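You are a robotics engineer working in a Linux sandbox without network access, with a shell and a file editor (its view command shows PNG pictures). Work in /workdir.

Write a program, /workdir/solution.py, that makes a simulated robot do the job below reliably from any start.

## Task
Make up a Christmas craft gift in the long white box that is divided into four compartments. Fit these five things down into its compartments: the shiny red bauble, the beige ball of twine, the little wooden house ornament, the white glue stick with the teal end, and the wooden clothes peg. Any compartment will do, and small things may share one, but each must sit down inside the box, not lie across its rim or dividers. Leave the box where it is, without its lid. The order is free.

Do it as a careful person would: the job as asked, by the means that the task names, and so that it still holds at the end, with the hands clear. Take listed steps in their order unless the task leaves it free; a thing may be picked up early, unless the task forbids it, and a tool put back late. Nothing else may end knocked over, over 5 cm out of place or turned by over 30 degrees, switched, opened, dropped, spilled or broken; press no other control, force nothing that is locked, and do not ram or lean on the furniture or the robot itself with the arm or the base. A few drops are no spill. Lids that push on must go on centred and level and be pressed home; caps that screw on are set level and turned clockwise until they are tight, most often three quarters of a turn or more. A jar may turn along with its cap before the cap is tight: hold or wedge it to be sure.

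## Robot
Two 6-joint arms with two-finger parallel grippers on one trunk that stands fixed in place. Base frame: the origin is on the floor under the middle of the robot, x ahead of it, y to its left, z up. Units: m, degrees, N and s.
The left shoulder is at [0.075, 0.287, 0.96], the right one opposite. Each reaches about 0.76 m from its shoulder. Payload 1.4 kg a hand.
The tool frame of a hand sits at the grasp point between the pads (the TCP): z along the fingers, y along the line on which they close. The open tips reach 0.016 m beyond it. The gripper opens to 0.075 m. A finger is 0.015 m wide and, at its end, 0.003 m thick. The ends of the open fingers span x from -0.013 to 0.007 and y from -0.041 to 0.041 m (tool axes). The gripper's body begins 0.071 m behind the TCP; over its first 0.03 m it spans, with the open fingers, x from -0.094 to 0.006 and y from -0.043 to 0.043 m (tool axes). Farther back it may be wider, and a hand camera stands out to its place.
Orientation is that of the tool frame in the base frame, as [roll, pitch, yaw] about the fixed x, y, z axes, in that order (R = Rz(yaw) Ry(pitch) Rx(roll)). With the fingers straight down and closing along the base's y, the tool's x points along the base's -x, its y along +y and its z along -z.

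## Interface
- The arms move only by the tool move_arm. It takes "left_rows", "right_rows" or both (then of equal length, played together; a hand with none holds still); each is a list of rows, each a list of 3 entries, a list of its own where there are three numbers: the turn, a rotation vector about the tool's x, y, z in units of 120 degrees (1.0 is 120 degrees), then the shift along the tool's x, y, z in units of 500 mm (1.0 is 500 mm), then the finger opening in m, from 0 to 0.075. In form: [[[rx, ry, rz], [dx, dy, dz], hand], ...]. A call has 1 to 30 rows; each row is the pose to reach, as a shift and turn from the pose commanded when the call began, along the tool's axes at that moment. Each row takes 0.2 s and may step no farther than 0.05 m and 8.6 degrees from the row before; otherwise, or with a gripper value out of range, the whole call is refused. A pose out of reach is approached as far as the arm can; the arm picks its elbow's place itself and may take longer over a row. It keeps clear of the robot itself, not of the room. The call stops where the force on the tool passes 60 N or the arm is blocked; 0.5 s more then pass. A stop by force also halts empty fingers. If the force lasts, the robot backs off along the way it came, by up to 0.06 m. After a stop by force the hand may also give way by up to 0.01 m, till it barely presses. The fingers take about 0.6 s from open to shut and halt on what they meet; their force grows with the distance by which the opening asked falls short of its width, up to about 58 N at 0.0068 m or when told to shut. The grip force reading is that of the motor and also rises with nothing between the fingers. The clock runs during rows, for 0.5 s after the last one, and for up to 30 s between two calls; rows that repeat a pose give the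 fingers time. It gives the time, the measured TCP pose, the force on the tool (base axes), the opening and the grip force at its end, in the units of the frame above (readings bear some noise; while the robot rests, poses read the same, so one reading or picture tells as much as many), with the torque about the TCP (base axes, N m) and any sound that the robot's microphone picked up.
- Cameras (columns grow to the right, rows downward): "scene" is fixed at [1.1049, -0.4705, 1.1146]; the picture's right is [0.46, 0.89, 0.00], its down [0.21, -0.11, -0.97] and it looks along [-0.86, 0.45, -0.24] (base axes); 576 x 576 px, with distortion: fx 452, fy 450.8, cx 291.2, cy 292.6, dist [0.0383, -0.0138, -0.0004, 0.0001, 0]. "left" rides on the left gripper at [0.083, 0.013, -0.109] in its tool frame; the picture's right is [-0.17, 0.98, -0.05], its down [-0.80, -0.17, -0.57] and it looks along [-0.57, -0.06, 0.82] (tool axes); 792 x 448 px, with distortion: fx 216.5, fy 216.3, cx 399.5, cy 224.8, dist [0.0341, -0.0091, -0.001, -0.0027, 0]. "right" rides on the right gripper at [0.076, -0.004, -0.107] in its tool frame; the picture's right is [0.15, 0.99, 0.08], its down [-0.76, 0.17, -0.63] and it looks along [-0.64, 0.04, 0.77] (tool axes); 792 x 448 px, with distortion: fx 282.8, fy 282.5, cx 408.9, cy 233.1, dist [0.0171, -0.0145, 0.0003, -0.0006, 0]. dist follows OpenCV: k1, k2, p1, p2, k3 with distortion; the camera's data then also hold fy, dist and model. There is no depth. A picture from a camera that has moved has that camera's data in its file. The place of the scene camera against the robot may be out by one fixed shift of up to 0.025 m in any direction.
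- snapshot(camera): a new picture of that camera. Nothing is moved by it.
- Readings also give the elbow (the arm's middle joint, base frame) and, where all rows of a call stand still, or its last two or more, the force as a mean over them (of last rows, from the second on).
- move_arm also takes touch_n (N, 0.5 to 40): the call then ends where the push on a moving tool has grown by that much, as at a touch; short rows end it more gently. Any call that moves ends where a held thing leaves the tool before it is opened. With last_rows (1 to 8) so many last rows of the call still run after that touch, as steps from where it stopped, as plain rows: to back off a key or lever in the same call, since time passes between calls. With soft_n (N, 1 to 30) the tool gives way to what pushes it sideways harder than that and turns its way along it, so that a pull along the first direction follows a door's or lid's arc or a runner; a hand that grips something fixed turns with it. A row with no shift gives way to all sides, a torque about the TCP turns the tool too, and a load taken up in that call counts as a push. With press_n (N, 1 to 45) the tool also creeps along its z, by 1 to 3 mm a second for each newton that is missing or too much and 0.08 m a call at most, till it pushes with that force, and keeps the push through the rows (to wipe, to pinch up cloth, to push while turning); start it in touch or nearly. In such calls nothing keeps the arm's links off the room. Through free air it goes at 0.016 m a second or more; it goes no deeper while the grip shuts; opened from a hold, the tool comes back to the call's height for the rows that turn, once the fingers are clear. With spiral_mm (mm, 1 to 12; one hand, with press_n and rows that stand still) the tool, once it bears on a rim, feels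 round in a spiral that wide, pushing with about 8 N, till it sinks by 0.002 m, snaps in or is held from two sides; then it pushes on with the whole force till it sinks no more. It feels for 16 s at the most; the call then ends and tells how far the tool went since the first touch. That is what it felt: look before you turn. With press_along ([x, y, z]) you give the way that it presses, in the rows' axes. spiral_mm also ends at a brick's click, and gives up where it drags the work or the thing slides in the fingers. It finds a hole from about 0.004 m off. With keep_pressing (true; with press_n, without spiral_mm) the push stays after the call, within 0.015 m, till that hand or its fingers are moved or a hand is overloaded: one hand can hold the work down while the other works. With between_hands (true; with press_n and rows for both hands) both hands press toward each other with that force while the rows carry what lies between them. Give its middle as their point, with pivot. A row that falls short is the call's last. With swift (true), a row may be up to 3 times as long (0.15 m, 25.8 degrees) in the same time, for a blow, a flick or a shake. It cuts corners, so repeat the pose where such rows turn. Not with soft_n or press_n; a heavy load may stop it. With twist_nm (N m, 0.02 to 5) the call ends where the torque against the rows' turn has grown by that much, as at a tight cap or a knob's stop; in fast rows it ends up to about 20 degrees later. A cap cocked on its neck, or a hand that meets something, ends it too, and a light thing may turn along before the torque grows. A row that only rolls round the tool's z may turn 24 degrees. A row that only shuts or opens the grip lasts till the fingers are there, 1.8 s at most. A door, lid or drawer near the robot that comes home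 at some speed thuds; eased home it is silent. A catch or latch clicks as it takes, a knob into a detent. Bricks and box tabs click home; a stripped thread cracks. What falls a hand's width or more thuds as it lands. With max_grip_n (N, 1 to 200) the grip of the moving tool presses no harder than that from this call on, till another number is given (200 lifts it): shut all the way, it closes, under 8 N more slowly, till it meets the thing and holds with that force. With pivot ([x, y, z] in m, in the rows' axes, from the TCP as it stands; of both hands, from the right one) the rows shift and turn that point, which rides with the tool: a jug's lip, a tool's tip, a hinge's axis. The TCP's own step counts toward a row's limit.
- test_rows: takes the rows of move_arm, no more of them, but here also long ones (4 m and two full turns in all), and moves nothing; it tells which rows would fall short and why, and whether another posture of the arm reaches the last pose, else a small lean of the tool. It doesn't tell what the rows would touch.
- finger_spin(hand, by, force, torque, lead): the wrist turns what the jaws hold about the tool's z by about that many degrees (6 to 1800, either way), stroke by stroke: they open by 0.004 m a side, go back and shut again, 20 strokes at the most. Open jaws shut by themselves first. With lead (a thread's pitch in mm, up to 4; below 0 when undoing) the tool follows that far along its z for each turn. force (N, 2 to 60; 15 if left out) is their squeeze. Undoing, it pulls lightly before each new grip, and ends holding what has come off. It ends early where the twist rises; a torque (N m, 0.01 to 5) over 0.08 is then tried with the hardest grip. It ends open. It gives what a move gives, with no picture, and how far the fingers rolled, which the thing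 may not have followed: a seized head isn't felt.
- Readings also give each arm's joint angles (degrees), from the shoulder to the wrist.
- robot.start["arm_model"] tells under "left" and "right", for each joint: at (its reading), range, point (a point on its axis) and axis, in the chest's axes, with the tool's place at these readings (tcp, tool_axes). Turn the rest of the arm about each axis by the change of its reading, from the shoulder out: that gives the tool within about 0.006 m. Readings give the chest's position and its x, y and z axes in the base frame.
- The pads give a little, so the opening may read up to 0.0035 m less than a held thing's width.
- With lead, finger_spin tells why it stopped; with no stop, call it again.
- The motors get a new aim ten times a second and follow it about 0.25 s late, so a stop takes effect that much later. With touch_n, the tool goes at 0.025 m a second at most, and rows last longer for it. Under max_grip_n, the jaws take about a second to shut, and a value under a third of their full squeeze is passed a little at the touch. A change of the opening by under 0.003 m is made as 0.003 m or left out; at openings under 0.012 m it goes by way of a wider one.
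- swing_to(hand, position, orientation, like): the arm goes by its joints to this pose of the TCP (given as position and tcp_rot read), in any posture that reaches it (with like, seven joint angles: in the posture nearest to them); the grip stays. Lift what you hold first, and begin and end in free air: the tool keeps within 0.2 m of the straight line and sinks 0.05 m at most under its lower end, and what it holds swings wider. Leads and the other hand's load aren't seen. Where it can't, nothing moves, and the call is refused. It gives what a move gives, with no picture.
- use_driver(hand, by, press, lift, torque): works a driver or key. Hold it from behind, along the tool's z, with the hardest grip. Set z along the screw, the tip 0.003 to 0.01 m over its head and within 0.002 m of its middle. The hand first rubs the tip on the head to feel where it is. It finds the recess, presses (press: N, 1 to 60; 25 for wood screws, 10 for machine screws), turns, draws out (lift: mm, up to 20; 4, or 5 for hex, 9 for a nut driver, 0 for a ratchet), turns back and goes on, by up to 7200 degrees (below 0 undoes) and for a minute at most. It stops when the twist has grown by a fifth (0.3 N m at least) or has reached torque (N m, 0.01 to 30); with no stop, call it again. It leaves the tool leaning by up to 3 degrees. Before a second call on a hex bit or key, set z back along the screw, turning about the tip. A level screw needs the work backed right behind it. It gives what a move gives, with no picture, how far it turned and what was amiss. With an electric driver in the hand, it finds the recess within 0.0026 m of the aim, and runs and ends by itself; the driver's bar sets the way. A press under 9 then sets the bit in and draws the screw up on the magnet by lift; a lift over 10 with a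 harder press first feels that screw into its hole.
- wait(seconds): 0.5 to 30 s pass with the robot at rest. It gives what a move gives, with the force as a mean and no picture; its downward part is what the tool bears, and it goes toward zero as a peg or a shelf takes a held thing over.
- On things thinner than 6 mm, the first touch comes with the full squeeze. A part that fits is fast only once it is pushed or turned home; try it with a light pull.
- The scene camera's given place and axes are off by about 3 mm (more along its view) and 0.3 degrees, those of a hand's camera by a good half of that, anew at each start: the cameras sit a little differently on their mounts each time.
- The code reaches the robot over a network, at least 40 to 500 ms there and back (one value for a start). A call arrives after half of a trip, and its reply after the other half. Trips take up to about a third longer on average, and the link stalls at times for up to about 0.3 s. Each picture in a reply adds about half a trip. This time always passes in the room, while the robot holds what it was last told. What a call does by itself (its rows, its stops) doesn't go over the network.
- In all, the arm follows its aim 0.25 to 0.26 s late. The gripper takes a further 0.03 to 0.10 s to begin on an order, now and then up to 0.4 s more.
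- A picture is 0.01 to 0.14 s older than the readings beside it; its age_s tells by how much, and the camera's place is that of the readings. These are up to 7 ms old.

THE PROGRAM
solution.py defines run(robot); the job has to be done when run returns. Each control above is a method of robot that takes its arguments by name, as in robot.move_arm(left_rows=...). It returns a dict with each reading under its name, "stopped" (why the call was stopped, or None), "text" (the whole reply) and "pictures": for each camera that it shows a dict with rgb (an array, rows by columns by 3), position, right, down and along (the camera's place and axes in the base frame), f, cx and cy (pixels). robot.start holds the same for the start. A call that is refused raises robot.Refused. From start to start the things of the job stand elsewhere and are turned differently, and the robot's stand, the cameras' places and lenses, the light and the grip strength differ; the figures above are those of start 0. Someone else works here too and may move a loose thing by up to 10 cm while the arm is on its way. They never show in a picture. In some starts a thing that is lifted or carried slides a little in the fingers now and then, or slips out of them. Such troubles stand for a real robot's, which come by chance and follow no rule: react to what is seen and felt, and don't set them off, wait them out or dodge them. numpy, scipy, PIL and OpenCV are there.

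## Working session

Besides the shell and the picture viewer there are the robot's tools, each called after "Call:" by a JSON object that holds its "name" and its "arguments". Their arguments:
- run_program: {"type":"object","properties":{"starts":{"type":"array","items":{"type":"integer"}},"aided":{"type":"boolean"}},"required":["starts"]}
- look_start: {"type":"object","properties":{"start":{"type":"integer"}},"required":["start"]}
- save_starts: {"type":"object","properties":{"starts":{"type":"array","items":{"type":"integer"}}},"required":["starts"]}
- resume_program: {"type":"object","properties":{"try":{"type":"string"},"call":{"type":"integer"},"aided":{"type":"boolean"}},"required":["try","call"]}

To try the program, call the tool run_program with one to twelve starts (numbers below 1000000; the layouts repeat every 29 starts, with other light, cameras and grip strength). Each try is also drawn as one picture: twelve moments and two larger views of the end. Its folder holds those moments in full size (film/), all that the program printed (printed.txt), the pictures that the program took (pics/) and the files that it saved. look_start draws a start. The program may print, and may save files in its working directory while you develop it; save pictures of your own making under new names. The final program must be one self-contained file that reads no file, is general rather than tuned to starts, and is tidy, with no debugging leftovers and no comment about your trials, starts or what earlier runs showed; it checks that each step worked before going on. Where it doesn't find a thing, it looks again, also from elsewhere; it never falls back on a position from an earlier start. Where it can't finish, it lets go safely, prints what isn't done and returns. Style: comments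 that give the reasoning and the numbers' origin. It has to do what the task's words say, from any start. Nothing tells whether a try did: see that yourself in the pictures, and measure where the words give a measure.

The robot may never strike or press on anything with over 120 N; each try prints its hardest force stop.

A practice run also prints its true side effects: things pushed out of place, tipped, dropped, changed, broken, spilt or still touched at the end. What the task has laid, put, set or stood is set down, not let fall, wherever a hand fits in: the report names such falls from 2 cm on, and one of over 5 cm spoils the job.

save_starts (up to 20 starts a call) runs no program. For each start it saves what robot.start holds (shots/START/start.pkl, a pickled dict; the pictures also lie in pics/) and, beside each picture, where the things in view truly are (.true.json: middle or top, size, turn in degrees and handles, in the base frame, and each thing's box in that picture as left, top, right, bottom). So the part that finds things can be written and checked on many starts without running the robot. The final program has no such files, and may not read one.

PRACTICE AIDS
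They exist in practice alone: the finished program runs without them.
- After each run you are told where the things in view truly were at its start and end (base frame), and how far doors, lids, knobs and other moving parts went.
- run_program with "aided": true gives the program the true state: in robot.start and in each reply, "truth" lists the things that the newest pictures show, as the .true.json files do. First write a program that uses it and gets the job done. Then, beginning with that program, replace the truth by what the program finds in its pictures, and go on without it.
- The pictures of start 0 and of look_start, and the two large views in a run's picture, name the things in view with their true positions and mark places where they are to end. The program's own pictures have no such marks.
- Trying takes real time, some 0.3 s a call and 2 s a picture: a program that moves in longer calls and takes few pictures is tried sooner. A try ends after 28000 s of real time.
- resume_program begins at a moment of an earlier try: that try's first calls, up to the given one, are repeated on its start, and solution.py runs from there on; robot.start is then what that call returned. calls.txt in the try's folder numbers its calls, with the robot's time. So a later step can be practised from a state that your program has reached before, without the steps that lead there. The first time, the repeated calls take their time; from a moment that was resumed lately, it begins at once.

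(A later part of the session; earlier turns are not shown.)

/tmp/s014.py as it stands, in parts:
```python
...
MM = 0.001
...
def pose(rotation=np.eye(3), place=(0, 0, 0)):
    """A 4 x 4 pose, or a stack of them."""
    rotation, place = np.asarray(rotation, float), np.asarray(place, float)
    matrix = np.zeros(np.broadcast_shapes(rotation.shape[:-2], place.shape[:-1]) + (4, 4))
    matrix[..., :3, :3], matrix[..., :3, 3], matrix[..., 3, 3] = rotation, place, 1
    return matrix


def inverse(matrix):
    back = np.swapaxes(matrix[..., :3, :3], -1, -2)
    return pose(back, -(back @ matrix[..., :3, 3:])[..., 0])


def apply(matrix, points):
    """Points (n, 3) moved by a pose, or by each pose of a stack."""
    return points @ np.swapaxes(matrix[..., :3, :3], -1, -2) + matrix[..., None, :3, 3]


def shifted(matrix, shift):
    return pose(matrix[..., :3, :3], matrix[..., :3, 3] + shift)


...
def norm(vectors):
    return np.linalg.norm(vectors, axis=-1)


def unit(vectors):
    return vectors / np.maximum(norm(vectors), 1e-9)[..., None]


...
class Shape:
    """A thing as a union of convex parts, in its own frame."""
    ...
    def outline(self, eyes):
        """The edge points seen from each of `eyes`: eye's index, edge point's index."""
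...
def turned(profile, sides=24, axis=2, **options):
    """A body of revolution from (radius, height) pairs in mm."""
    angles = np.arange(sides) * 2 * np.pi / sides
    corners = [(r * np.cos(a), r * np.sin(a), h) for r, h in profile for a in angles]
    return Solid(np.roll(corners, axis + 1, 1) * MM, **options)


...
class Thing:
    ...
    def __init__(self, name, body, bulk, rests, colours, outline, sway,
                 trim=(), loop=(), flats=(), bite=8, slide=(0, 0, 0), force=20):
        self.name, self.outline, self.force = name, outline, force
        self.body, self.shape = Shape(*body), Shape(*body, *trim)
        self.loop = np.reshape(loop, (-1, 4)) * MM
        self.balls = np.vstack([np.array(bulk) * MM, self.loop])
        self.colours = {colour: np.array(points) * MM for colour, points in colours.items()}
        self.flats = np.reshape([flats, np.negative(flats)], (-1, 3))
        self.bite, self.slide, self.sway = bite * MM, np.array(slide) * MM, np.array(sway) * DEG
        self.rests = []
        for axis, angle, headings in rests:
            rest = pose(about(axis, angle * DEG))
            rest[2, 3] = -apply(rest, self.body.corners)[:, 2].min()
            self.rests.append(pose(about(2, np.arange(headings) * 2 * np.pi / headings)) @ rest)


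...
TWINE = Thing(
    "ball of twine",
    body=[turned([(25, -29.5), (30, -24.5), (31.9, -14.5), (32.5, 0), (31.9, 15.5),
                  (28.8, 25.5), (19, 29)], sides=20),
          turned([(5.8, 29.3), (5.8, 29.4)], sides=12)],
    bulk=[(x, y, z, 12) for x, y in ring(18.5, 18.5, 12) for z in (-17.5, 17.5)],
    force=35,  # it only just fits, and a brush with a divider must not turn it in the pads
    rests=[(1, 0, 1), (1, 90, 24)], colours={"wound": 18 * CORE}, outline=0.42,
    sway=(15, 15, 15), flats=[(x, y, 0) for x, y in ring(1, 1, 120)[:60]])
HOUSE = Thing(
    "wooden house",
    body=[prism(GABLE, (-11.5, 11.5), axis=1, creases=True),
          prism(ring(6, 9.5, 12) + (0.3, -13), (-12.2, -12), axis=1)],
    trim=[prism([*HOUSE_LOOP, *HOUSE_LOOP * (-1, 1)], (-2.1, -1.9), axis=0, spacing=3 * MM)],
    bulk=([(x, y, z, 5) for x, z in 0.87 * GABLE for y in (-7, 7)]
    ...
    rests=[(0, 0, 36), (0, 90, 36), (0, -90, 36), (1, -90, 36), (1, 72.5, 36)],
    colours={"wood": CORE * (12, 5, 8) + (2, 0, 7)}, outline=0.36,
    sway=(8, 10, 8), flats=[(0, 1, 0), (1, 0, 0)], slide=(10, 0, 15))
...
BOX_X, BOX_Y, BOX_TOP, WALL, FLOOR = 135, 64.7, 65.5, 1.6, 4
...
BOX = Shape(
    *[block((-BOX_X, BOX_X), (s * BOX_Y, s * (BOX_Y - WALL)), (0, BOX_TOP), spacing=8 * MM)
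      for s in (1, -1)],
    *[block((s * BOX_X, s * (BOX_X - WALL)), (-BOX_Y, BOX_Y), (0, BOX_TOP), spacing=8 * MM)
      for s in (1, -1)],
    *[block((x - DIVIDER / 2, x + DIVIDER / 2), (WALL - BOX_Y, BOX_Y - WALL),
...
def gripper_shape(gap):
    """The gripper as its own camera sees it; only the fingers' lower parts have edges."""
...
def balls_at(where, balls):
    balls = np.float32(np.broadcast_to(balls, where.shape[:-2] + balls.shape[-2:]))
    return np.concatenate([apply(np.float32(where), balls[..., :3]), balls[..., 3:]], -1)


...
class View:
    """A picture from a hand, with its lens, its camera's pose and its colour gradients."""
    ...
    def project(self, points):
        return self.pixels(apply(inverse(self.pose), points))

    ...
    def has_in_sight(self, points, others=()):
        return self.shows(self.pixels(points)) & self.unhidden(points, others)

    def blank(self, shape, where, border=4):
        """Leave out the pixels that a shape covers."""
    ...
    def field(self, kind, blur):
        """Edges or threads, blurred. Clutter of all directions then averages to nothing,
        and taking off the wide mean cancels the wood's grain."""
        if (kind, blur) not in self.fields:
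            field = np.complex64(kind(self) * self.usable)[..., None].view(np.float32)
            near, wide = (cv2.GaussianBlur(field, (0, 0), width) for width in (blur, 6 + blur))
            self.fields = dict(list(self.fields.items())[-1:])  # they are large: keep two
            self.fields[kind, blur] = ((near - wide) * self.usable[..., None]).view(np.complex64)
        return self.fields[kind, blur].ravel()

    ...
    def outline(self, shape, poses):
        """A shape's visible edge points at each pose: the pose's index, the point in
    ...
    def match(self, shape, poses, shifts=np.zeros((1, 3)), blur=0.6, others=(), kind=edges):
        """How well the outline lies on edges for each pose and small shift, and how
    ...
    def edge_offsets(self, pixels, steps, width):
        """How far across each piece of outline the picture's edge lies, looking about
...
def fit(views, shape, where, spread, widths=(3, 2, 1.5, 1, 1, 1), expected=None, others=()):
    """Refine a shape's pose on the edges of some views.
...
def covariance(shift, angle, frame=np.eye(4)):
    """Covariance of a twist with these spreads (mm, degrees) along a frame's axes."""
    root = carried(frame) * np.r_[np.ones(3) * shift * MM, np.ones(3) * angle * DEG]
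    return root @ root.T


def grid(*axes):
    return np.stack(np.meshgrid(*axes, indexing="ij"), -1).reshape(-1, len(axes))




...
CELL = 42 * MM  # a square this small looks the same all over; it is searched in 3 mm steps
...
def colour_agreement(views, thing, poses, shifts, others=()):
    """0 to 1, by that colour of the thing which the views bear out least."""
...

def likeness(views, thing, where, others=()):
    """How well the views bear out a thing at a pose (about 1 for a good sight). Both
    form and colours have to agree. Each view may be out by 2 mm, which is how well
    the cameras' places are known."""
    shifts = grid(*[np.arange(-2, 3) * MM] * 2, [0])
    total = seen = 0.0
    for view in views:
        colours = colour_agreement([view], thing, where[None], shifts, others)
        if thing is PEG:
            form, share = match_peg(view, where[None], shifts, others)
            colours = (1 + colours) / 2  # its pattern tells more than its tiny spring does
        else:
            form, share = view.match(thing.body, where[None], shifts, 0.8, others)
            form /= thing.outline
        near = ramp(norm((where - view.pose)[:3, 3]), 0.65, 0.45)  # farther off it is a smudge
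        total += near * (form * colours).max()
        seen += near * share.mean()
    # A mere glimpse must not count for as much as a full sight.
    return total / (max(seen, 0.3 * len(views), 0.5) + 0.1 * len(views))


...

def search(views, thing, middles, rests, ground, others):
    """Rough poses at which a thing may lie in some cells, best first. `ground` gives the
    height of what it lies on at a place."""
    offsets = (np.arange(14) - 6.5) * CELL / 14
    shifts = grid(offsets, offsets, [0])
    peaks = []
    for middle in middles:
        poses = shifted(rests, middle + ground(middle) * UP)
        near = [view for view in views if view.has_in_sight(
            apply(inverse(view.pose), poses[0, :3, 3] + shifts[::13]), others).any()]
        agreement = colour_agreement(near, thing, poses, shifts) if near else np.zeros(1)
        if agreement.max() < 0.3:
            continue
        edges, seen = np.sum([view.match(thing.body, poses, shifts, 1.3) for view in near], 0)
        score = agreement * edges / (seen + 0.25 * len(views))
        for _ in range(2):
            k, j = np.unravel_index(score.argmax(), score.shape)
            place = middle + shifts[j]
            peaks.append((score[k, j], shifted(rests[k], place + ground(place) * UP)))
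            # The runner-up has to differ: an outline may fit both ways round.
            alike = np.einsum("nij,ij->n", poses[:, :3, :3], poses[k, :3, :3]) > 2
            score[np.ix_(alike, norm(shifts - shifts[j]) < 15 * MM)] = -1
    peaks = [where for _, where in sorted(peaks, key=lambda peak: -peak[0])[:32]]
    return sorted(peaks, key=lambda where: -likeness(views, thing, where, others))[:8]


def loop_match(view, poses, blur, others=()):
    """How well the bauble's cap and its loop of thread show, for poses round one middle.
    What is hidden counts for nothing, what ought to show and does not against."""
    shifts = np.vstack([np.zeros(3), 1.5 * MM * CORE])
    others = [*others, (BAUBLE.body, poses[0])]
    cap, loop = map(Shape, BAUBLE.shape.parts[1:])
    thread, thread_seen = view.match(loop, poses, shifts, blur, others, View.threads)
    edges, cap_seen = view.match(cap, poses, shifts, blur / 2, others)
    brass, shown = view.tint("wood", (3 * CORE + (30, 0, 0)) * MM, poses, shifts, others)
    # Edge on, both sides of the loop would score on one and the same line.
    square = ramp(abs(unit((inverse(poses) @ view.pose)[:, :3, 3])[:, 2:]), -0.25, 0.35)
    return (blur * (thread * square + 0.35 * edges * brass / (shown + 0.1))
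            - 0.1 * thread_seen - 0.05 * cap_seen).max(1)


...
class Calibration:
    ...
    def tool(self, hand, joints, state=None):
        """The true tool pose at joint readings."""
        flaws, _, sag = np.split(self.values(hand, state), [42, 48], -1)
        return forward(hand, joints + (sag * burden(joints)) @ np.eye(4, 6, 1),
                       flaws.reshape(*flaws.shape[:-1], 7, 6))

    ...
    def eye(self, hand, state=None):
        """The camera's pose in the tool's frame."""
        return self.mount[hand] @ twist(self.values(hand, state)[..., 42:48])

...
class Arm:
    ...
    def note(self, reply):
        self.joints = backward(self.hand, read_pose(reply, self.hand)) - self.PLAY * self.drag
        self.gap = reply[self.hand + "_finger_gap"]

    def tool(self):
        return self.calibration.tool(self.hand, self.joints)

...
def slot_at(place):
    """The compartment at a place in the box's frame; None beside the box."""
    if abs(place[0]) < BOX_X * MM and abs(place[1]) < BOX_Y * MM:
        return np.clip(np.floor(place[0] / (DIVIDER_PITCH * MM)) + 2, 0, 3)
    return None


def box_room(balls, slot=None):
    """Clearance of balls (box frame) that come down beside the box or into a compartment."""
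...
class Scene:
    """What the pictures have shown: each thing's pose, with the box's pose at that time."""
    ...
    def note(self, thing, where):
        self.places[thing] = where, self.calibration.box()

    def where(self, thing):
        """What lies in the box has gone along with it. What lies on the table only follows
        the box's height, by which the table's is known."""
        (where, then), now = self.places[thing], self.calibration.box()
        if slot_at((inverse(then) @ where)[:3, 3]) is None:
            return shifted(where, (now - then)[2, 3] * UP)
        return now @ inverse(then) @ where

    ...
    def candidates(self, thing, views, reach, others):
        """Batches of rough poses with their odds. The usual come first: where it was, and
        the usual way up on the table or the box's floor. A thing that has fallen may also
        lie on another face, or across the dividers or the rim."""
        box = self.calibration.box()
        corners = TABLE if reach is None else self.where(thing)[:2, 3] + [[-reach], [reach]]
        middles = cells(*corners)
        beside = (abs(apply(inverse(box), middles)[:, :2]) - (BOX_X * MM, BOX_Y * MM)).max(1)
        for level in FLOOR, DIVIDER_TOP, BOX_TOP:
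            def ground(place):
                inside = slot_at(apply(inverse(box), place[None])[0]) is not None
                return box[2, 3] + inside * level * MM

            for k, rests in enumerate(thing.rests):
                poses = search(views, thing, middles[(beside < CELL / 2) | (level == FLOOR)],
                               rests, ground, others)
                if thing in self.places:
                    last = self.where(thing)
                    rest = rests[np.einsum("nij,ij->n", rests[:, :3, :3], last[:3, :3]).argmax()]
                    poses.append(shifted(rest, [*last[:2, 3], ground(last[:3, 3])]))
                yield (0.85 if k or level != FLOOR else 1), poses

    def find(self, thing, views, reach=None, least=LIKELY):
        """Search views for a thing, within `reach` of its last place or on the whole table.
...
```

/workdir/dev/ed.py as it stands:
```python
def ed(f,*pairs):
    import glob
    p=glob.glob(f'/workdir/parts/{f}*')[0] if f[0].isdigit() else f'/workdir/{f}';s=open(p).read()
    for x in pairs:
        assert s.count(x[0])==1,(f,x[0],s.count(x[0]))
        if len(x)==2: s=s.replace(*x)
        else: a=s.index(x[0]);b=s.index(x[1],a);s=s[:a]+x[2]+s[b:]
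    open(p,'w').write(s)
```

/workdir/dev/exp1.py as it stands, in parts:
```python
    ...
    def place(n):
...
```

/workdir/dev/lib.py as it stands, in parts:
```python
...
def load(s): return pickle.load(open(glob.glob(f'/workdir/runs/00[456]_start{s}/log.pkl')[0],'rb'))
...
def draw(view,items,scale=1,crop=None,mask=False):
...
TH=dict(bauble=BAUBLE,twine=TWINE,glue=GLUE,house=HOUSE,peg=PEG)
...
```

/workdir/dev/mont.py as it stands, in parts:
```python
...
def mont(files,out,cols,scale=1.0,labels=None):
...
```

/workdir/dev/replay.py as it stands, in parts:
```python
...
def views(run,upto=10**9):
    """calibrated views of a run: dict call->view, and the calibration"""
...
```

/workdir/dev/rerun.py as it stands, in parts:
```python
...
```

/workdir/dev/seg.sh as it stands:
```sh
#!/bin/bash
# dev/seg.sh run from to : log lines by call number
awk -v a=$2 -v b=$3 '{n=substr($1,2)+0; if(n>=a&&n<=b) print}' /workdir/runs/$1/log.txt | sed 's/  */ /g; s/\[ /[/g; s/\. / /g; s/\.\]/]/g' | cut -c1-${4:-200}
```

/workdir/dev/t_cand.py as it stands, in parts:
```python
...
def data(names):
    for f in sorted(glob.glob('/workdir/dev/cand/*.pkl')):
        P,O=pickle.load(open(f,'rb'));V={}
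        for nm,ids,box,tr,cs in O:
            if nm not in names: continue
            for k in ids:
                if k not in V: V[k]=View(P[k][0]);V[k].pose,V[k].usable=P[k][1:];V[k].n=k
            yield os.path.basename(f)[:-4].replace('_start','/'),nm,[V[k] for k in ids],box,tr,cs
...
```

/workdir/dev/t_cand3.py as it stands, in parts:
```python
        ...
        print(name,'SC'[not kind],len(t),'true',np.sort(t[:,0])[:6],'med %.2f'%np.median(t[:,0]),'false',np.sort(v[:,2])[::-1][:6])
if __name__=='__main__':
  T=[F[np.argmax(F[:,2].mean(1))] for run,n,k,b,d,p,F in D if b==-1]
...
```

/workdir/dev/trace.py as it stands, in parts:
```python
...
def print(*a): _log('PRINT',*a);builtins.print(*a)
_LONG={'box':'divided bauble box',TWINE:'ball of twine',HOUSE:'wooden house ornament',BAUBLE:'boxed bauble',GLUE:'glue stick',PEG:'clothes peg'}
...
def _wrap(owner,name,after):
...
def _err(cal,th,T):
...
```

View /tmp/m.png

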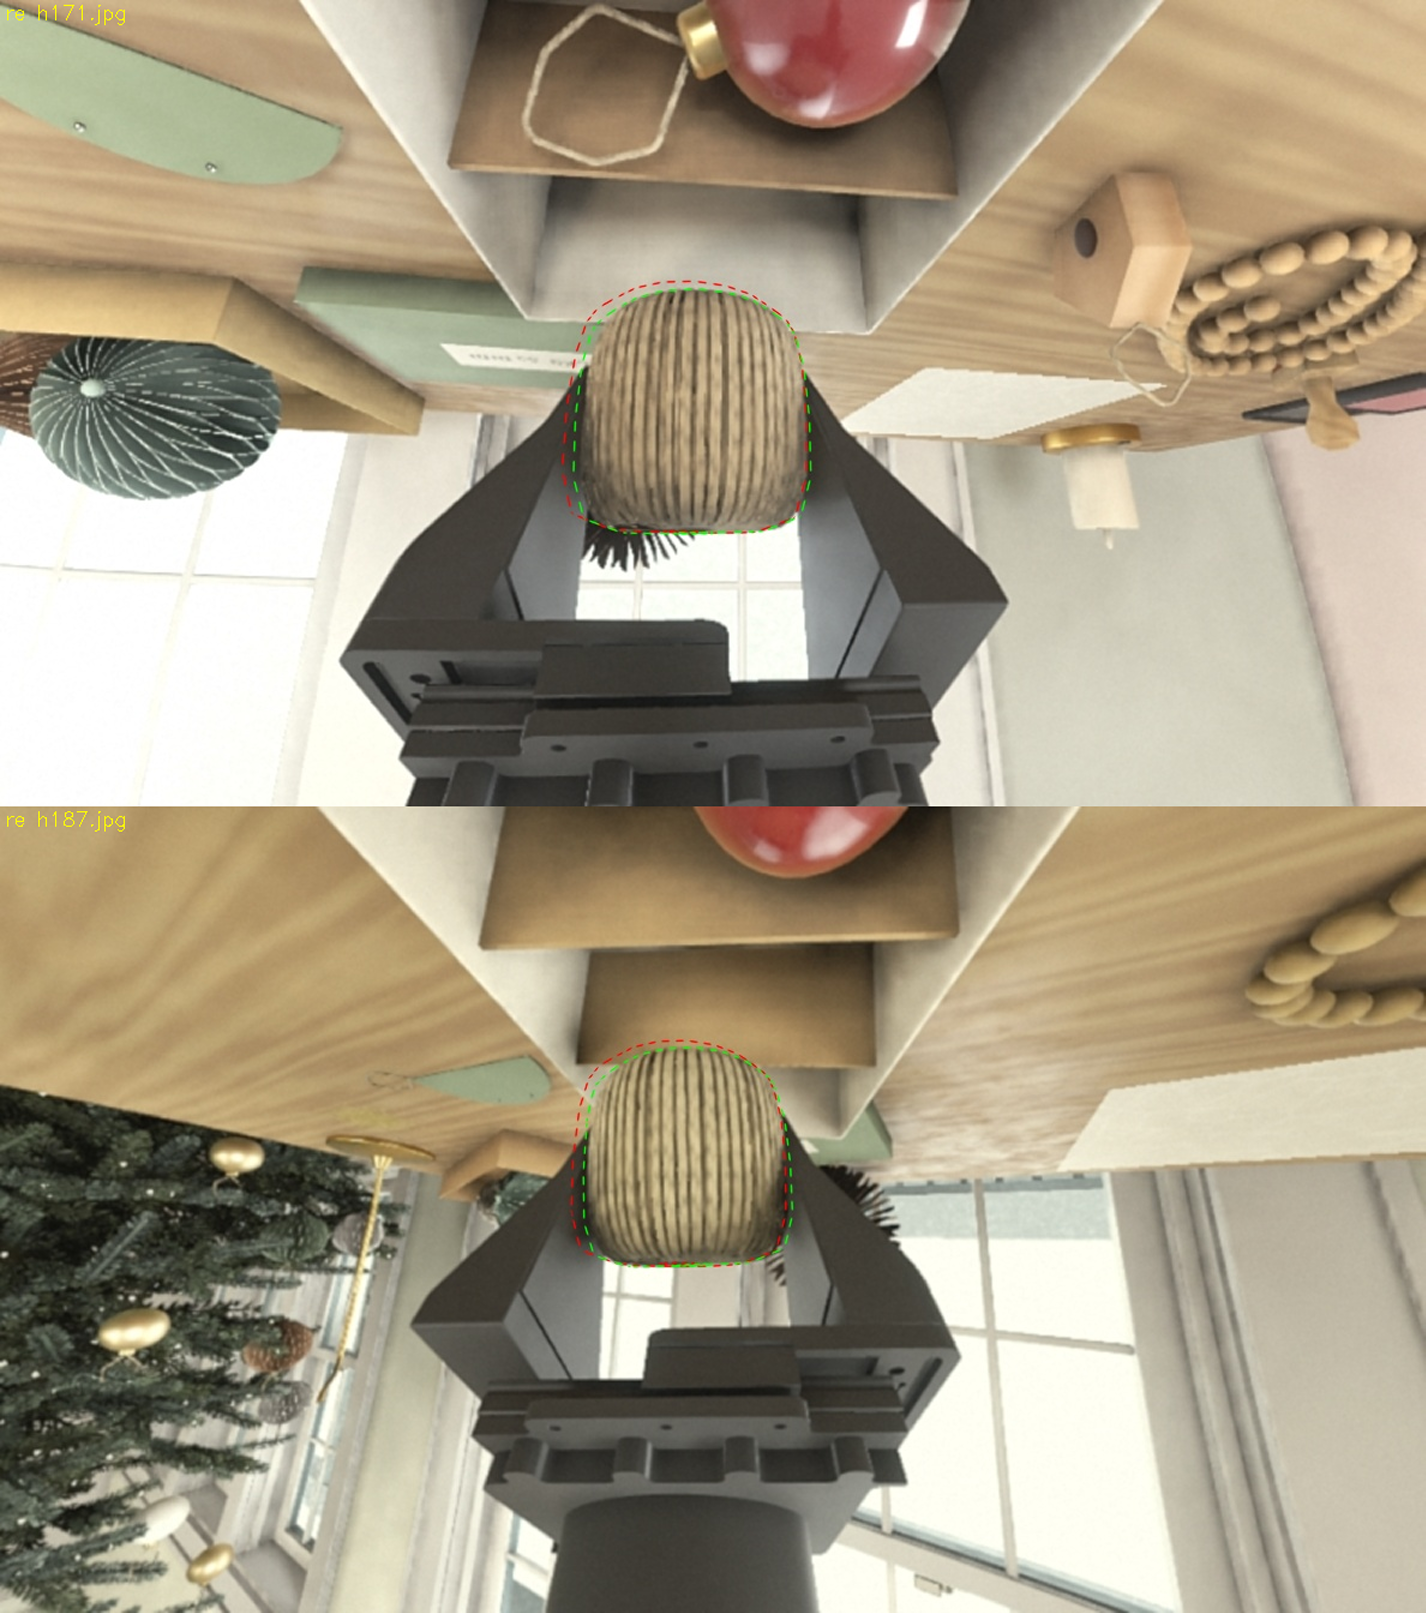

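```bash
cd /workdir/dev; pkill xargs; pkill -f rerun.py; cat > dump.py <<'E'
_D=[]
def _dump(kind,cal,v,th,T,extra=None):
    e=_err(cal,th,T)
    if e: _D.append(dict(kind=kind,n=v.n,pic=_REC[v.n]['pictures'][v.hand],pose=v.pose.copy(),tool=cal.tool(v.hand,v.joints),gap=v.gap,name=th.name,T=T,err=np.array(e[5:-1].split(),float)*MM,box=cal.box(),truth=_S['truth'][_LONG[th]],extra=extra));pickle.dump(_D,open('dump.pkl','wb'))
def _d1(r,s,arm):
    if arm.load: v=r[0];_dump('held',s.calibration,v,arm.load,s.calibration.tool(v.hand,v.joints)@arm.grasp,_S['g0'])
def _d2(r,s,th,views,*a,**k):
    if len(views)==1 and th in s.places: _dump('lying',s.calibration,views[0],th,s.where(th))
def _d3(r,s,arm,planner,way):
    v=arm.view;_S['g0']=dict(plan=r.grasp,actual=inverse(s.calibration.tool(v.hand,v.joints))@planner.where,first=arm.grasp,pic=_REC[v.n]['pictures'][v.hand],eye=s.calibration.eye(v.hand))
_wrap(Scene,'watch',_d1);_wrap(Scene,'find',_d2);_wrap(Job,'take',_d3)
E
cat v014/*.py trace.py dump.py > /tmp/s014.py; python -m py_compile /tmp/s014.py && (echo 014_start12 014_start25 014_start5 014_start8 014_start10 014_start13 014_start9 014_start14| xargs -n1 -P2 python rerun.py /tmp/s014.py > /tmp/a.log 2>&1 &)
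python - <<'E'
from ed import ed
ed('25',("""        self.loop = np.reshape(loop, (-1, 4)) * MM
        self.balls = np.vstack([np.array(bulk) * MM, self.loop])
""","""        self.bulk, self.loop = np.array(bulk) * MM, np.reshape(loop, (-1, 4)) * MM
        self.balls = np.vstack([self.bulk, self.loop])
"""),("outline=0.42","outline=0.3"))
ed('40',("def likeness(views, thing, where, others=()):",'''# A wooden colour and an outline also turn up in clutter. What tells these two things is a
# small mark, the twine's dark core and the house's loop: its kind of line, blur and usual score.
MARKS = {TWINE: (View.edges, 0.8, 0.55), HOUSE: (View.threads, 1.5, 0.18)}


def mark_agreement(view, thing, where, shifts, others):
    """1 if the thing's mark shows, 0.3 if it ought to and does not, about 0.7 if it is hidden."""
    kind, blur, usual = MARKS[thing]
    score, seen = view.match(Shape(thing.shape.parts[-1]), where[None], shifts, blur,
                             [*others, (thing.body, where)], kind)
    return np.interp((score.max() / usual + 0.1) / (seen.mean() + 0.15), (0.1, 1), (0.3, 1))


def likeness(views, thing, where, others=()):'''),
("""            form /= thing.outline
""","""            form /= thing.outline
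        if thing in MARKS:
            form *= mark_agreement(view, thing, where, shifts, others)
"""),
('def search(views, thing, middles, rests, ground, others):','def loop_match','''def resting(rest, place, box, level):
    """A way of lying, moved to a place: on the table, or `level` mm high within the box."""
    inside = slot_at(apply(inverse(box), place[None])[0]) is not None
    return shifted(rest, (*place[:2], box[2, 3] + inside * level * MM))


def possible(thing, where, box):
    """Nothing lies in a wall of the box, though its straight edges fit many an outline."""
    spot = inverse(box) @ where
    return box_room(balls_at(spot, thing.bulk), slot_at(spot[:3, 3])) > -7 * MM


def search(views, thing, middles, rests, box, level, others):
    """Rough poses at which a thing may lie in some cells, best first."""
    offsets = (np.arange(14) - 6.5) * CELL / 14
    shifts = grid(offsets, offsets, [0])
    peaks = []
    for middle in middles:
        poses = resting(rests, middle, box, level)
        near = [view for view in views if view.has_in_sight(
            apply(inverse(view.pose), poses[0, :3, 3] + shifts[::13]), others).any()]
        agreement = colour_agreement(near, thing, poses, shifts) if near else np.zeros(1)
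        if agreement.max() < 0.3:
            continue
        edges, seen = np.sum([view.match(thing.body, poses, shifts, 1.3) for view in near], 0)
        score = agreement * edges / (seen + 0.25 * len(views))
        for _ in range(2):
            k, j = np.unravel_index(score.argmax(), score.shape)
            peaks.append((score[k, j], resting(rests[k], middle + shifts[j], box, level)))
            # The runner-up has to differ: an outline may fit both ways round.
            alike = np.einsum("nij,ij->n", poses[:, :3, :3], poses[k, :3, :3]) > 2
            score[np.ix_(alike, norm(shifts - shifts[j]) < 15 * MM)] = -1
    peaks.sort(key=lambda peak: -peak[0])
    peaks = [where for _, where in peaks if possible(thing, where, box)][:40]
    return sorted(peaks, key=lambda where: -likeness(views, thing, where, others))[:8]


'''))
ed('80',("""            def ground(place):
""","""                yield (0.85""","""            for k, rests in enumerate(thing.rests):
                poses = search(views, thing, middles[(beside < CELL / 2) | (level == FLOOR)],
                               rests, box, level, others)
                if thing in self.places:
                    last = self.where(thing)
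                    rest = rests[np.einsum("nij,ij->n", rests[:, :3, :3], last[:3, :3]).argmax()]
                    poses.append(resting(rest, last[:3, 3], box, level))
"""))
ed('30',("            self.fields = dict(list(self.fields.items())[-1:])  # they are large: keep two","            self.fields = dict(list(self.fields.items())[-2:])  # they are large: keep three"))
E
cat > t_find3.py <<'E'
from lib import *
names=sys.argv[1].split(',');kinds=sys.argv[2]
for f in sorted(glob.glob('/workdir/dev/cand/*.pkl'))[int(sys.argv[3])::int(sys.argv[4])]:
    P,O=pickle.load(open(f,'rb'));V={};out=''
    for nm,ids,box,tr,cs in O:
        if nm not in names or 'CS'[len(ids)>1] not in kinds: continue
        for k in ids:
            if k not in V: V[k]=View(P[k][0]);V[k].pose,V[k].usable=P[k][1:];V[k].n=k
        class C:
            def box(s): return box
            def camera(s,v): return v.pose
        sc=Scene(C());th=TH[nm];t=time.process_time()
        for o in TH:
            if (o!=nm and (nm=='house' or len(ids)==1)) or (o==nm and len(ids)==1): sc.note(TH[o],tr[o] if o!=nm else shifted(tr[o],(.05,.05,0)))
        s=sc.find(th,[V[k] for k in ids],None if len(ids)>1 else 3*CELL,0)
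        out+=f' | {nm} {ids[-1]} {s:.2f} d{norm((sc.where(th)-tr[nm])[:3,3])/MM:.0f} {time.process_time()-t:.0f}s'
    print(os.path.basename(f)[:-4],out,flush=True)
E
sleep 560; cat /tmp/a.log | grep -v "not where"
```

```text
All five things sit in the box's compartments.
The ball of twine: it did not go down into its compartment.
Not done: the ball of twine is not in the box.
All five things sit in the box's compartments.
The glue stick: the right arm stopped: stopped in row 3 (right hand): the held thing left the tool; the commanded pose is now the measured one.
All five things sit in the box's compartments.
All five things sit in the box's compartments.
```

```bash
cd /workdir; dev/seg.sh 014_start8 84 98 200; echo; grep -n "did not get down" runs/014_start9/log.txt; grep -hE "  held" /tmp/re/014_start{5,8,10,13}/log.txt | cut -c1-170
```

```text
[84 159s] mv r at [-29.4 -8.1 79.1] err [-0.3 0.2 -0 ] F [-5.2, -4.9, -2.6] gap 24.1 trim [0.9 1.5 8 ] j3 38
[85 160s] mv r at [-29.4 -8.5 72.3] err [-0.2 -0.2 3.2] F [11.7, 9.5, 0.8] gap 24.1 trim [1 1.5 8 ] j3 42
[86 160s] mv r at [-28.3 -7.4 64.7] err [1 1.1 5.6] F [12.5, 10.1, 0.8] gap 24.1 trim [1.1 1.5 6.1] j3 45
[87 162s] mv r at [-28.9 -7.4 62.7] err [0.4 1.1 3.6] F [2.8, 1.7, 0.1] gap 24.1 trim [0.5 1.2 2.8] j3 46
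[88 164s] mv r at [-30.6 -9.3 48.4] err [-1.1 -0.7 -0.7] F [-2.0, -1.8, -1.7] gap 24.1 trim [0.2 0.8 0.6] j3 49
[89 166s] mv r at [-29.6 -8.9 36.7] err [0 -0.1 -2.5] F [4.0, 3.1, -0.1] gap 24.1 trim [0.7 1 1.1] j3 50
[90 167s] mv r at [-31.4 -10.5 22.3] err [-1.8 -1.6 -6.8] F [-5.6, -6.0, 0.0] gap 24.1 trim [0.8 1 2.6] j3 53
[90 167s] lower () miss [2.3 1.2 6.9]
[91 173s] grip 32.1 gap 27.0 0.1 at [-30.9 -10.2 23.3]
[92 175s] ODD {'stopped': 'stopped in row 3 (right hand): the held thing left the tool; the commanded pose is now the measured one', 'stopped in row 3 (right hand)': 'the held thing left the tool; the
[92 175s] PRINT The glue stick: the right arm stopped: stopped in row 3 (right hand): the held thing left the tool; the commanded pose is now the measured one.
[93 176s] mv r at [-35.5 -10.3 70.7] err [0.2 0.6 2.1] F [-0.1, -0.5, -2.7] gap 23.8 trim [1.7 1.5 6.7] j3 45
[94 178s] mv r at [-35.3 -10.1 135.8] err [0.2 0.1 2 ] F [-5.6, -3.7, -2.5] gap 23.8 trim [1.7 1.5 6.7] j3 30
[95 183s] ODD {'heard': 'thud'}
[95 183s] mv r at [-16.7 -50.5 151.9] err [-1 3.5 3.2] F [7.8, 5.0, 1.2] gap 74.9 trim [1.7 1.5 6.7] j3 43
[96 183s] pic 96 right tilt 12 cant 12 lean 0
[96 183s] box in pic 96 True 0.47 seen 0.78 [505.2 50.2 778.4] -13.4
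[96 183s] find glue stick [96] (0.042, 0.75) -> 1.11 [-33.7 -4.9 19.1] rpy[0 -0 97] 0s
[96 183s] PLAN 2.8 L0 risk 1.7 pick tilt 40 cant -20 lean 35 sk[-0 -0] grasp [-3.1 0 9.1] place tilt 7 cant 6 lean 5 spot [-102.7 16.7 37.7] rpy[-15 26 -81] room 3 2
[96 183s] PLAN 2.8 L3 risk 0.7 pick tilt 32 cant 0 lean 32 sk[0 0] grasp [-4.4 -0 4.6] place tilt 33 cant -6 lean 33 spot [100.8 -4.3 35.3] rpy[1 6 96] room 2 4
[96 183s] PLAN 2.8 L2 risk 0.4 pick tilt 31 cant -0 lean 31 sk[0 0] grasp [-4.6 4.6 4 ] place tilt 23 cant -2 lean 23 spot [29 10.4 34.7] rpy[-8 -2 -91] room 12 5
[97 197s] mv r at [-124.8 -572.1 247.4] err [0.3 2.9 5.8] F [6.1, -2.5, 2.3] gap 74.9 trim [1.7 1.5 6.7] j3 87
[98 202s] mv l at [-113.2 -184.5 142.6] err [-5.5 -1.5 -1.7] F [2.3, -2.7, 1.9] gap 74.9 trim [-0.7 -2.3 1.5] j3 92

100:[47 121s] PRINT The clothes peg: the fingers did not get down beside it.
[35 108s]   held clothes peg [-113.   -17.7   85.3] rpy[-13.   1. -90.] ERR [-1.2  1.9 -3.5] ray [-2.3  7.4 -6.3]
[70 168s]   held glue stick [39.3 -1.5 97.9] rpy[-6.  7. 89.] ERR [-0.  -1.   0.1] ray [ 0.1  6.4 -7.7]
[125 276s]   held red bauble [-30.4  18.4 105.4] rpy[-28.  23. -83.] ERR [  7.7  -1.7 -11.5] ray [ 6.7 -1.4 -7.3]
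[128 280s]   held red bauble [-31.4  17.4 112.9] rpy[-37.  25. -82.] ERR [  8.1  -1.5 -13.6] ray [ 5.7 -0.8 -8.2]
[166 335s]   held ball of twine [107.7  -6.8 107.4] rpy[  3.  -5. -72.] ERR [-3.5  0.7  2.5] ray [ 9.   0.1 -4.3]
[208 395s]   held wooden house [-90.4  -9.6 110.8] rpy[-2. -0. 87.] ERR [ 0.8  3.7 -0.5] ray [ 8.9 -0.7 -4.4]
[33 81s]   held clothes peg [ 39.6 -11.9  88.1] rpy[-16.  -5.  92.] ERR [0.9 8.9 0.3] ray [ 0.8 -7.6 -6.4]
[37 84s]   held clothes peg [46.8 -6.5 87.9] rpy[-16.  -4.  92.] ERR [2.  9.8 1.1] ray [ 1.  -7.6 -6.4]
[79 152s]   held glue stick [-27.1  -3.4 100.2] rpy[-5. -0. 97.] ERR [-0.7 -2.5  0.4] ray [-0.5  8.3 -5.5]
[124 242s]   held red bauble [-99.9  17.7 109.9] rpy[-26.  27. -83.] ERR [ 2.  -2.5 -2.3] ray [ 5.7 -2.3 -7.9]
[177 317s]   held ball of twine [ 92.4 -18.7 108.8] rpy[-5.  6. 96.] ERR [-4.7  2.   2.9] ray [ 9.2 -1.5 -3.6]
[180 320s]   held ball of twine [100.4  -1.9 112.7] rpy[-7.  5. 97.] ERR [-5.1  1.4  1.8] ray [ 9.3 -1.3 -3.3]
[193 331s]   held ball of twine [ 92.   -0.2 114.4] rpy[-7.  5. 96.] ERR [-4.8 -0.6  1.6] ray [ 9.3 -1.5 -3.3]
[196 335s]   held ball of twine [100.1  -9.9 113.5] rpy[-7.  9. 94.] ERR [-3.7  1.3  1.7] ray [ 9.4 -2.  -2.9]
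[244 391s]   held wooden house [ 35.8   8.3 112. ] rpy[-19.  -2. -87.] ERR [ 3.9 -3.8 -1.2] ray [ 8.7 -0.3 -4.8]
[249 396s]   held wooden house [ 41.3   3.1 115.2] rpy[ -9.  -2. -86.] ERR [ 3.9 -3.6 -0.2] ray [ 9.5 -0.1 -3.2]
[251 397s]   held wooden house [ 31.1  -8.1 107.7] rpy[ -9.  -2. -88.] ERR [ 4.  -3.1 -0.7] ray [ 9.5 -0.3 -3.2]
[40 133s]   held clothes peg [ 47.3 -23.4  89.1] rpy[-12.  -1.  88.] ERR [ 0.5  2.1 -0.7] ray [ 1.3  7.5 -6.5]
[75 194s]   held glue stick [101.2  -2.3 100.5] rpy[ 1. 10. 90.] ERR [ 1.2 -0.1 -0.3] ray [-0.2  7.4 -6.7]
[35 95s]   held clothes peg [-103.7  -13.6   84.8] rpy[  1.   2. -89.] ERR [-0.2 -0.2 -1. ] ray [-1.1  7.7 -6.3]
[81 161s]   held glue stick [-92.9  -1.7 103.9] rpy[-10.  13.  84.] ERR [-0.8 -2.   1.1] ray [ 0.8  6.6 -7.5]
[123 228s]   held red bauble [ 36.4  21.  115.2] rpy[-17.  16. -96.] ERR [ 1.1  2.1 -0.1] ray [ 7.3  6.8 -0.8]
[167 293s]   held ball of twine [-36.1 -18.  106.2] rpy[ -2. -16. -75.] ERR [-4.   1.3  2.4] ray [ 9.  -3.5 -2.5]
[215 350s]   held wooden house [-100.9   10.6  116.4] rpy[ 6.  3. 87.] ERR [ 6.6  2.6 -2.3] ray [ 9.6 -1.4 -2.6]
```

```bash
cd /workdir/dev; cat > tw1.py <<'E'
from lib import *
def dumps(name,kind=None):
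    for f in sorted(glob.glob('/tmp/re/*/dump.pkl')+glob.glob('/workdir/runs/*/dump.pkl')):
        seen=set()
        for d in pickle.load(open(f,'rb')):
            if name in d['name'] and d['n'] not in seen and kind in (None,d['kind']):
                seen.add(d['n']);d['run']=f.split('/')[-2].replace('_start','/');d['true']=shifted(d['T'],-d['box'][:3,:3]@d['err']);yield d
def mkview(d):
    v=View(d['pic']);v.pose=d['pose'];return v
if __name__=='__main__':
    th=TH[sys.argv[1]];ims=[]
    for d in dumps(sys.argv[1],sys.argv[2]):
        v=mkview(d);D=norm((d['T']-v.pose)[:3,3])
        if D>.2 or norm(d['err'])>.02: continue
        r=int(v.focal[0]*.055/D);im=draw(v,[(th.shape,d['true'],(0,255,0))]+[(th.shape,d['T'],(0,0,255))]*(len(sys.argv)>3),200/r,(v.project(d['T'][None,:3,3])[0],r));cv2.putText(im,f"{d['run']} {d['n']}",(2,12),0,.5,(255,255,0));ims.append(im)
        if d['extra']:
            g=inverse(d['tool'])@d['true'];print(d['run'],d['n'],*[f"{k} {(x-g)[:3,3]/MM}" for k,x in list(d['extra'].items())[:3]+[('now',inverse(d['tool'])@d['T'])]])
    mont(ims[:12],'/tmp/m.png',4)
E
python tw1.py twine held; cat /tmp/a.log | grep -c -E "All five|Not done"
```

```text
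014/12 171 plan [ 3.76  0.81 -0.72] actual [ 0.86 -0.05 -2.6 ] first [ 6.52 -1.58 -7.56] now [ 3.84  0.1  -5.77]
014/12 184 plan [ 3.71 -1.08 -0.66] actual [ 0.81 -1.94 -2.53] first [ 6.47 -3.48 -7.49] now [ 3.58 -1.53 -5.39]
014/12 199 plan [ 3.14 -0.92 -1.25] actual [ 0.24 -1.78 -3.12] first [ 5.9  -3.31 -8.08] now [ 3.17 -1.21 -6.33]
014/13 167 plan [ 0.79 -0.32 -3.64] actual [ 1.04 -0.31 -3.14] first [ 5.06 -1.2  -7.03] now [ 1.75 -0.27 -4.51]
014/25 187 plan [ 1.27  0.77 -1.  ] actual [ 0.19 -0.88 -2.59] first [ 6.08 -1.17 -8.32] now [ 3.46  0.82 -6.72]
014/5 166 plan [ 1.36  0.68 -0.82] actual [ 0.29  0.89 -1.88] first [ 7.46  0.26 -8.06] now [ 2.05  0.41 -3.82]
014/8 177 plan [ 0.04  1.19 -2.87] actual [-0.88  2.84 -3.57] first [ 6.2   2.09 -8.26] now [ 2.38  1.37 -5.19]
014/8 180 plan [ 0.86  0.77 -2.09] actual [-0.06  2.42 -2.78] first [ 7.02  1.67 -7.48] now [ 3.19  0.97 -4.48]
014/8 193 plan [ 0.71 -1.26 -1.6 ] actual [-0.2   0.39 -2.29] first [ 6.88 -0.36 -6.99] now [ 3.03 -1.09 -3.95]
014/8 196 plan [-0.25  0.47 -1.73] actual [-1.16  2.12 -2.43] first [ 5.92  1.37 -7.12] now [ 1.99  0.64 -3.73]
5
```

View /tmp/m.png

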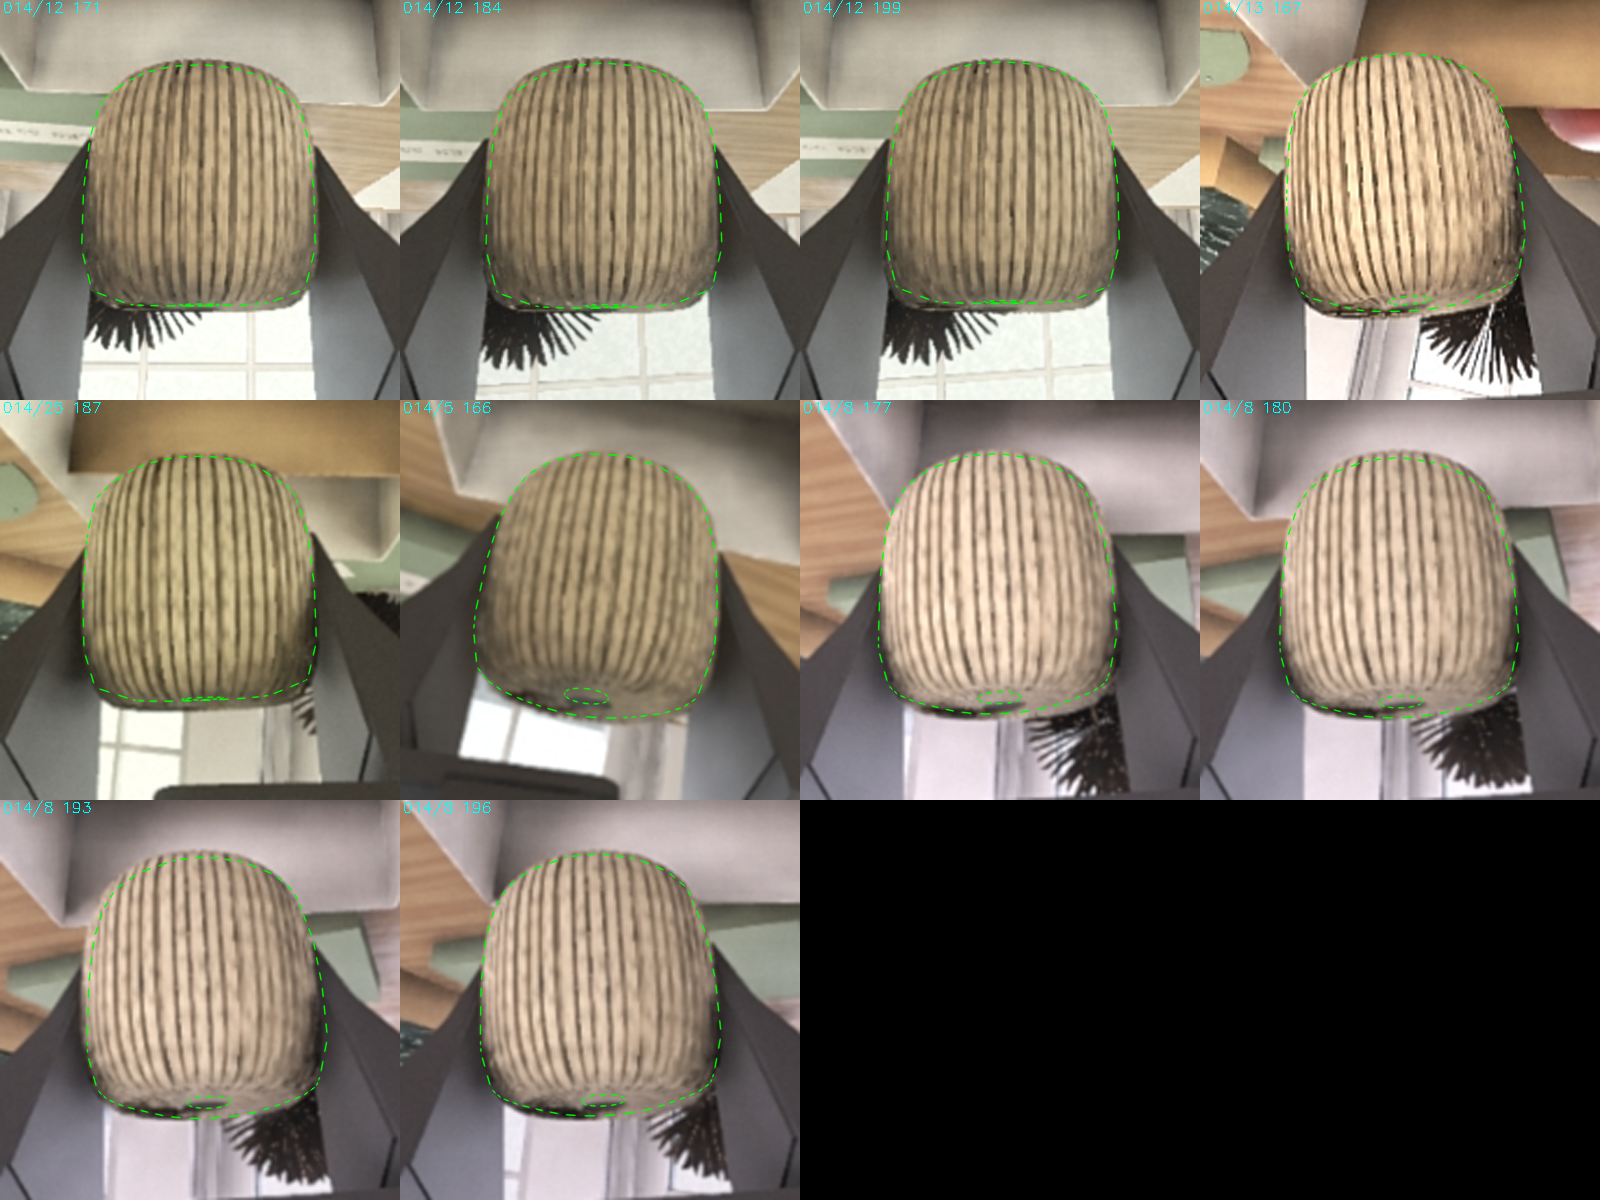

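```bash
cd /workdir/dev; cat > tw2.py <<'E'
from tw1 import *
from scipy.optimize import minimize
D=[]
for d in dumps('twine'):
    if norm((d['T']-d['pose'])[:3,3])>.26 or norm(d['err'])>.012: continue
    v=mkview(d)
    if d['kind']!='held': v.blank(gripper_shape(d['gap']),d['tool'])
    D.append((d,v))
print(len(D),Counter(d['kind'] for d,v in D))
def shape(prof,hz): return Shape(turned(prof,sides=20),turned([(5.8,hz),(5.8,hz+.1)],sides=12))
def check(sh):
    R=[];E={}
    for d,v in D:
        T=d['true'];oth=[(BOX,d['box'])];F=pose((inverse(T)@v.pose)[:3,:3])
        ray=unit(inverse(T)[:3,:3]@(T-v.pose)[:3,3]);C=covariance(1.5,3 if d['kind']=='held' else .3);C2=C.copy();C[:3,:3]-=np.outer(ray,ray)*(1.45*MM)**2;C2[:3,:3]+=np.outer(ray,ray)*(8*MM)**2
        W=fit([v],sh,T,C,(2,1.5,1,1),others=oth)[0];W2=fit([v],sh,W,C2,(2,1.5,1,1),T,others=oth)[0]
        E.setdefault(d['kind'],[]).append((inverse(T)@W2)[:3,3]@ray/MM)
        _,P,px,st=v.outline(sh,W[None]);k=v.has_in_sight(P,oth);P,px,st=P[k],px[k],st[k]
        ac,off,tr=v.edge_offsets(px,st,2);L=apply(inverse(W)@v.pose,P)/MM;c=v.project(W[None,:3,3])[0];hole=norm(L[:,:2])<7
        c=np.where(hole[:,None],v.project(apply(W,np.array([[0,0,.03]])))[0],c)
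        out=np.sign(((px-c)*ac).sum(1))*off*P[:,2]/v.focal[0]/MM
        R+=[(d['kind']=='held',99 if h else l[2],o) for l,o,t,h in zip(L,out,tr,hole) if t>.4]
    R=np.array(R)
    for held in 1,0:
        print('held' if held else 'lying',[(b,round(float(np.median(R[m,2])),1),int(m.sum())) for a,b in zip([-40,-29,-26,-20,-8,8,20,26,29,40],[-29,-26,-20,-8,8,20,26,29,40,100]) if (m:=(R[:,0]==held)&(R[:,1]>a)&(R[:,1]<=b)).sum()>3])
    for k,e in E.items(): print(k,'depth err',np.round(e))
check(TWINE.body)
def sym(p): return [(r,s*h) for r,h in p for s in(1,-1)]
check(shape(sym([(32.5,0),(31.9,15),(30,24.5),(25.5,29.5),(19,30.3)]),30.4))
check(shape(sym([(32.5,0),(31.9,15),(30,24.5),(24.5,30)]),30.1))
E
python tw2.py
```

```text
40 Counter({'lying': 29, 'held': 11})
held [(-29, 0.1, 58), (-26, 0.5, 17), (-20, 0.1, 121), (-8, 0.2, 51), (8, -0.1, 92), (20, -0.2, 57), (26, 0.2, 106), (29, 0.3, 57), (40, 0.3, 47), (100, 0.0, 124)]
lying [(-20, 0.1, 347), (-8, 0.1, 152), (8, 0.1, 276), (20, 0.0, 202), (26, 0.1, 590), (100, -0.0, 406)]
lying depth err [ 0. -1.  1. -3.  0. -2. -1. -2. -2. -1. -2. -1. -3. -4.  0.  0. -0. -1. -1. -0. -1. -1.  0. -1. -3. -1.  0. -0. -1.]
held depth err [-1. -3. -1. -1.  1. -2. -2. -0. -4. -3. -2.]
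held [(-29, 0.3, 98), (-26, 0.4, 22), (-20, -0.0, 95), (-8, 0.1, 49), (8, -0.1, 90), (20, -0.1, 53), (26, -0.3, 48), (29, 0.2, 21), (40, 0.1, 203), (100, -0.2, 149)]
lying [(-20, -0.1, 342), (-8, -0.1, 153), (8, 0.1, 275), (20, 0.1, 154), (26, -0.2, 342), (29, 0.1, 45), (40, 0.1, 315), (100, -0.0, 406)]
lying depth err [ 2.  0. -2. -1. -1. -1.  1. -1.  1. -0. -0. -0. -1. -2.  1.  1.  1.  1.  0.  1. -0.  1.  1. -0. -1.  0.  3.  2. -0.]
held depth err [-1. -2. -2. -1. -0. -3. -0. -2. -2. -1. -1.]
held [(-29, 0.3, 73), (-26, 0.5, 20), (-20, 0.1, 142), (-8, 0.1, 47), (8, -0.1, 88), (20, -0.2, 55), (26, -0.1, 71), (29, 0.4, 21), (40, 0.2, 220), (100, -0.3, 138)]
lying [(-20, -0.0, 344), (-8, -0.1, 149), (8, 0.1, 276), (20, 0.1, 153), (26, -0.2, 417), (29, 0.3, 42), (40, 0.0, 279), (100, -0.0, 406)]
lying depth err [ 2.  1. -2. -1. -1. -1.  1. -1.  0. -0. -1. -0. -1. -2.  1.  1.  1.  1.  0.  1. -0.  1.  1. -0. -1.  0.  2.  2. -0.]
held depth err [-1. -2. -2. -2.  0. -2. -0. -2. -2. -1. -1.]
```

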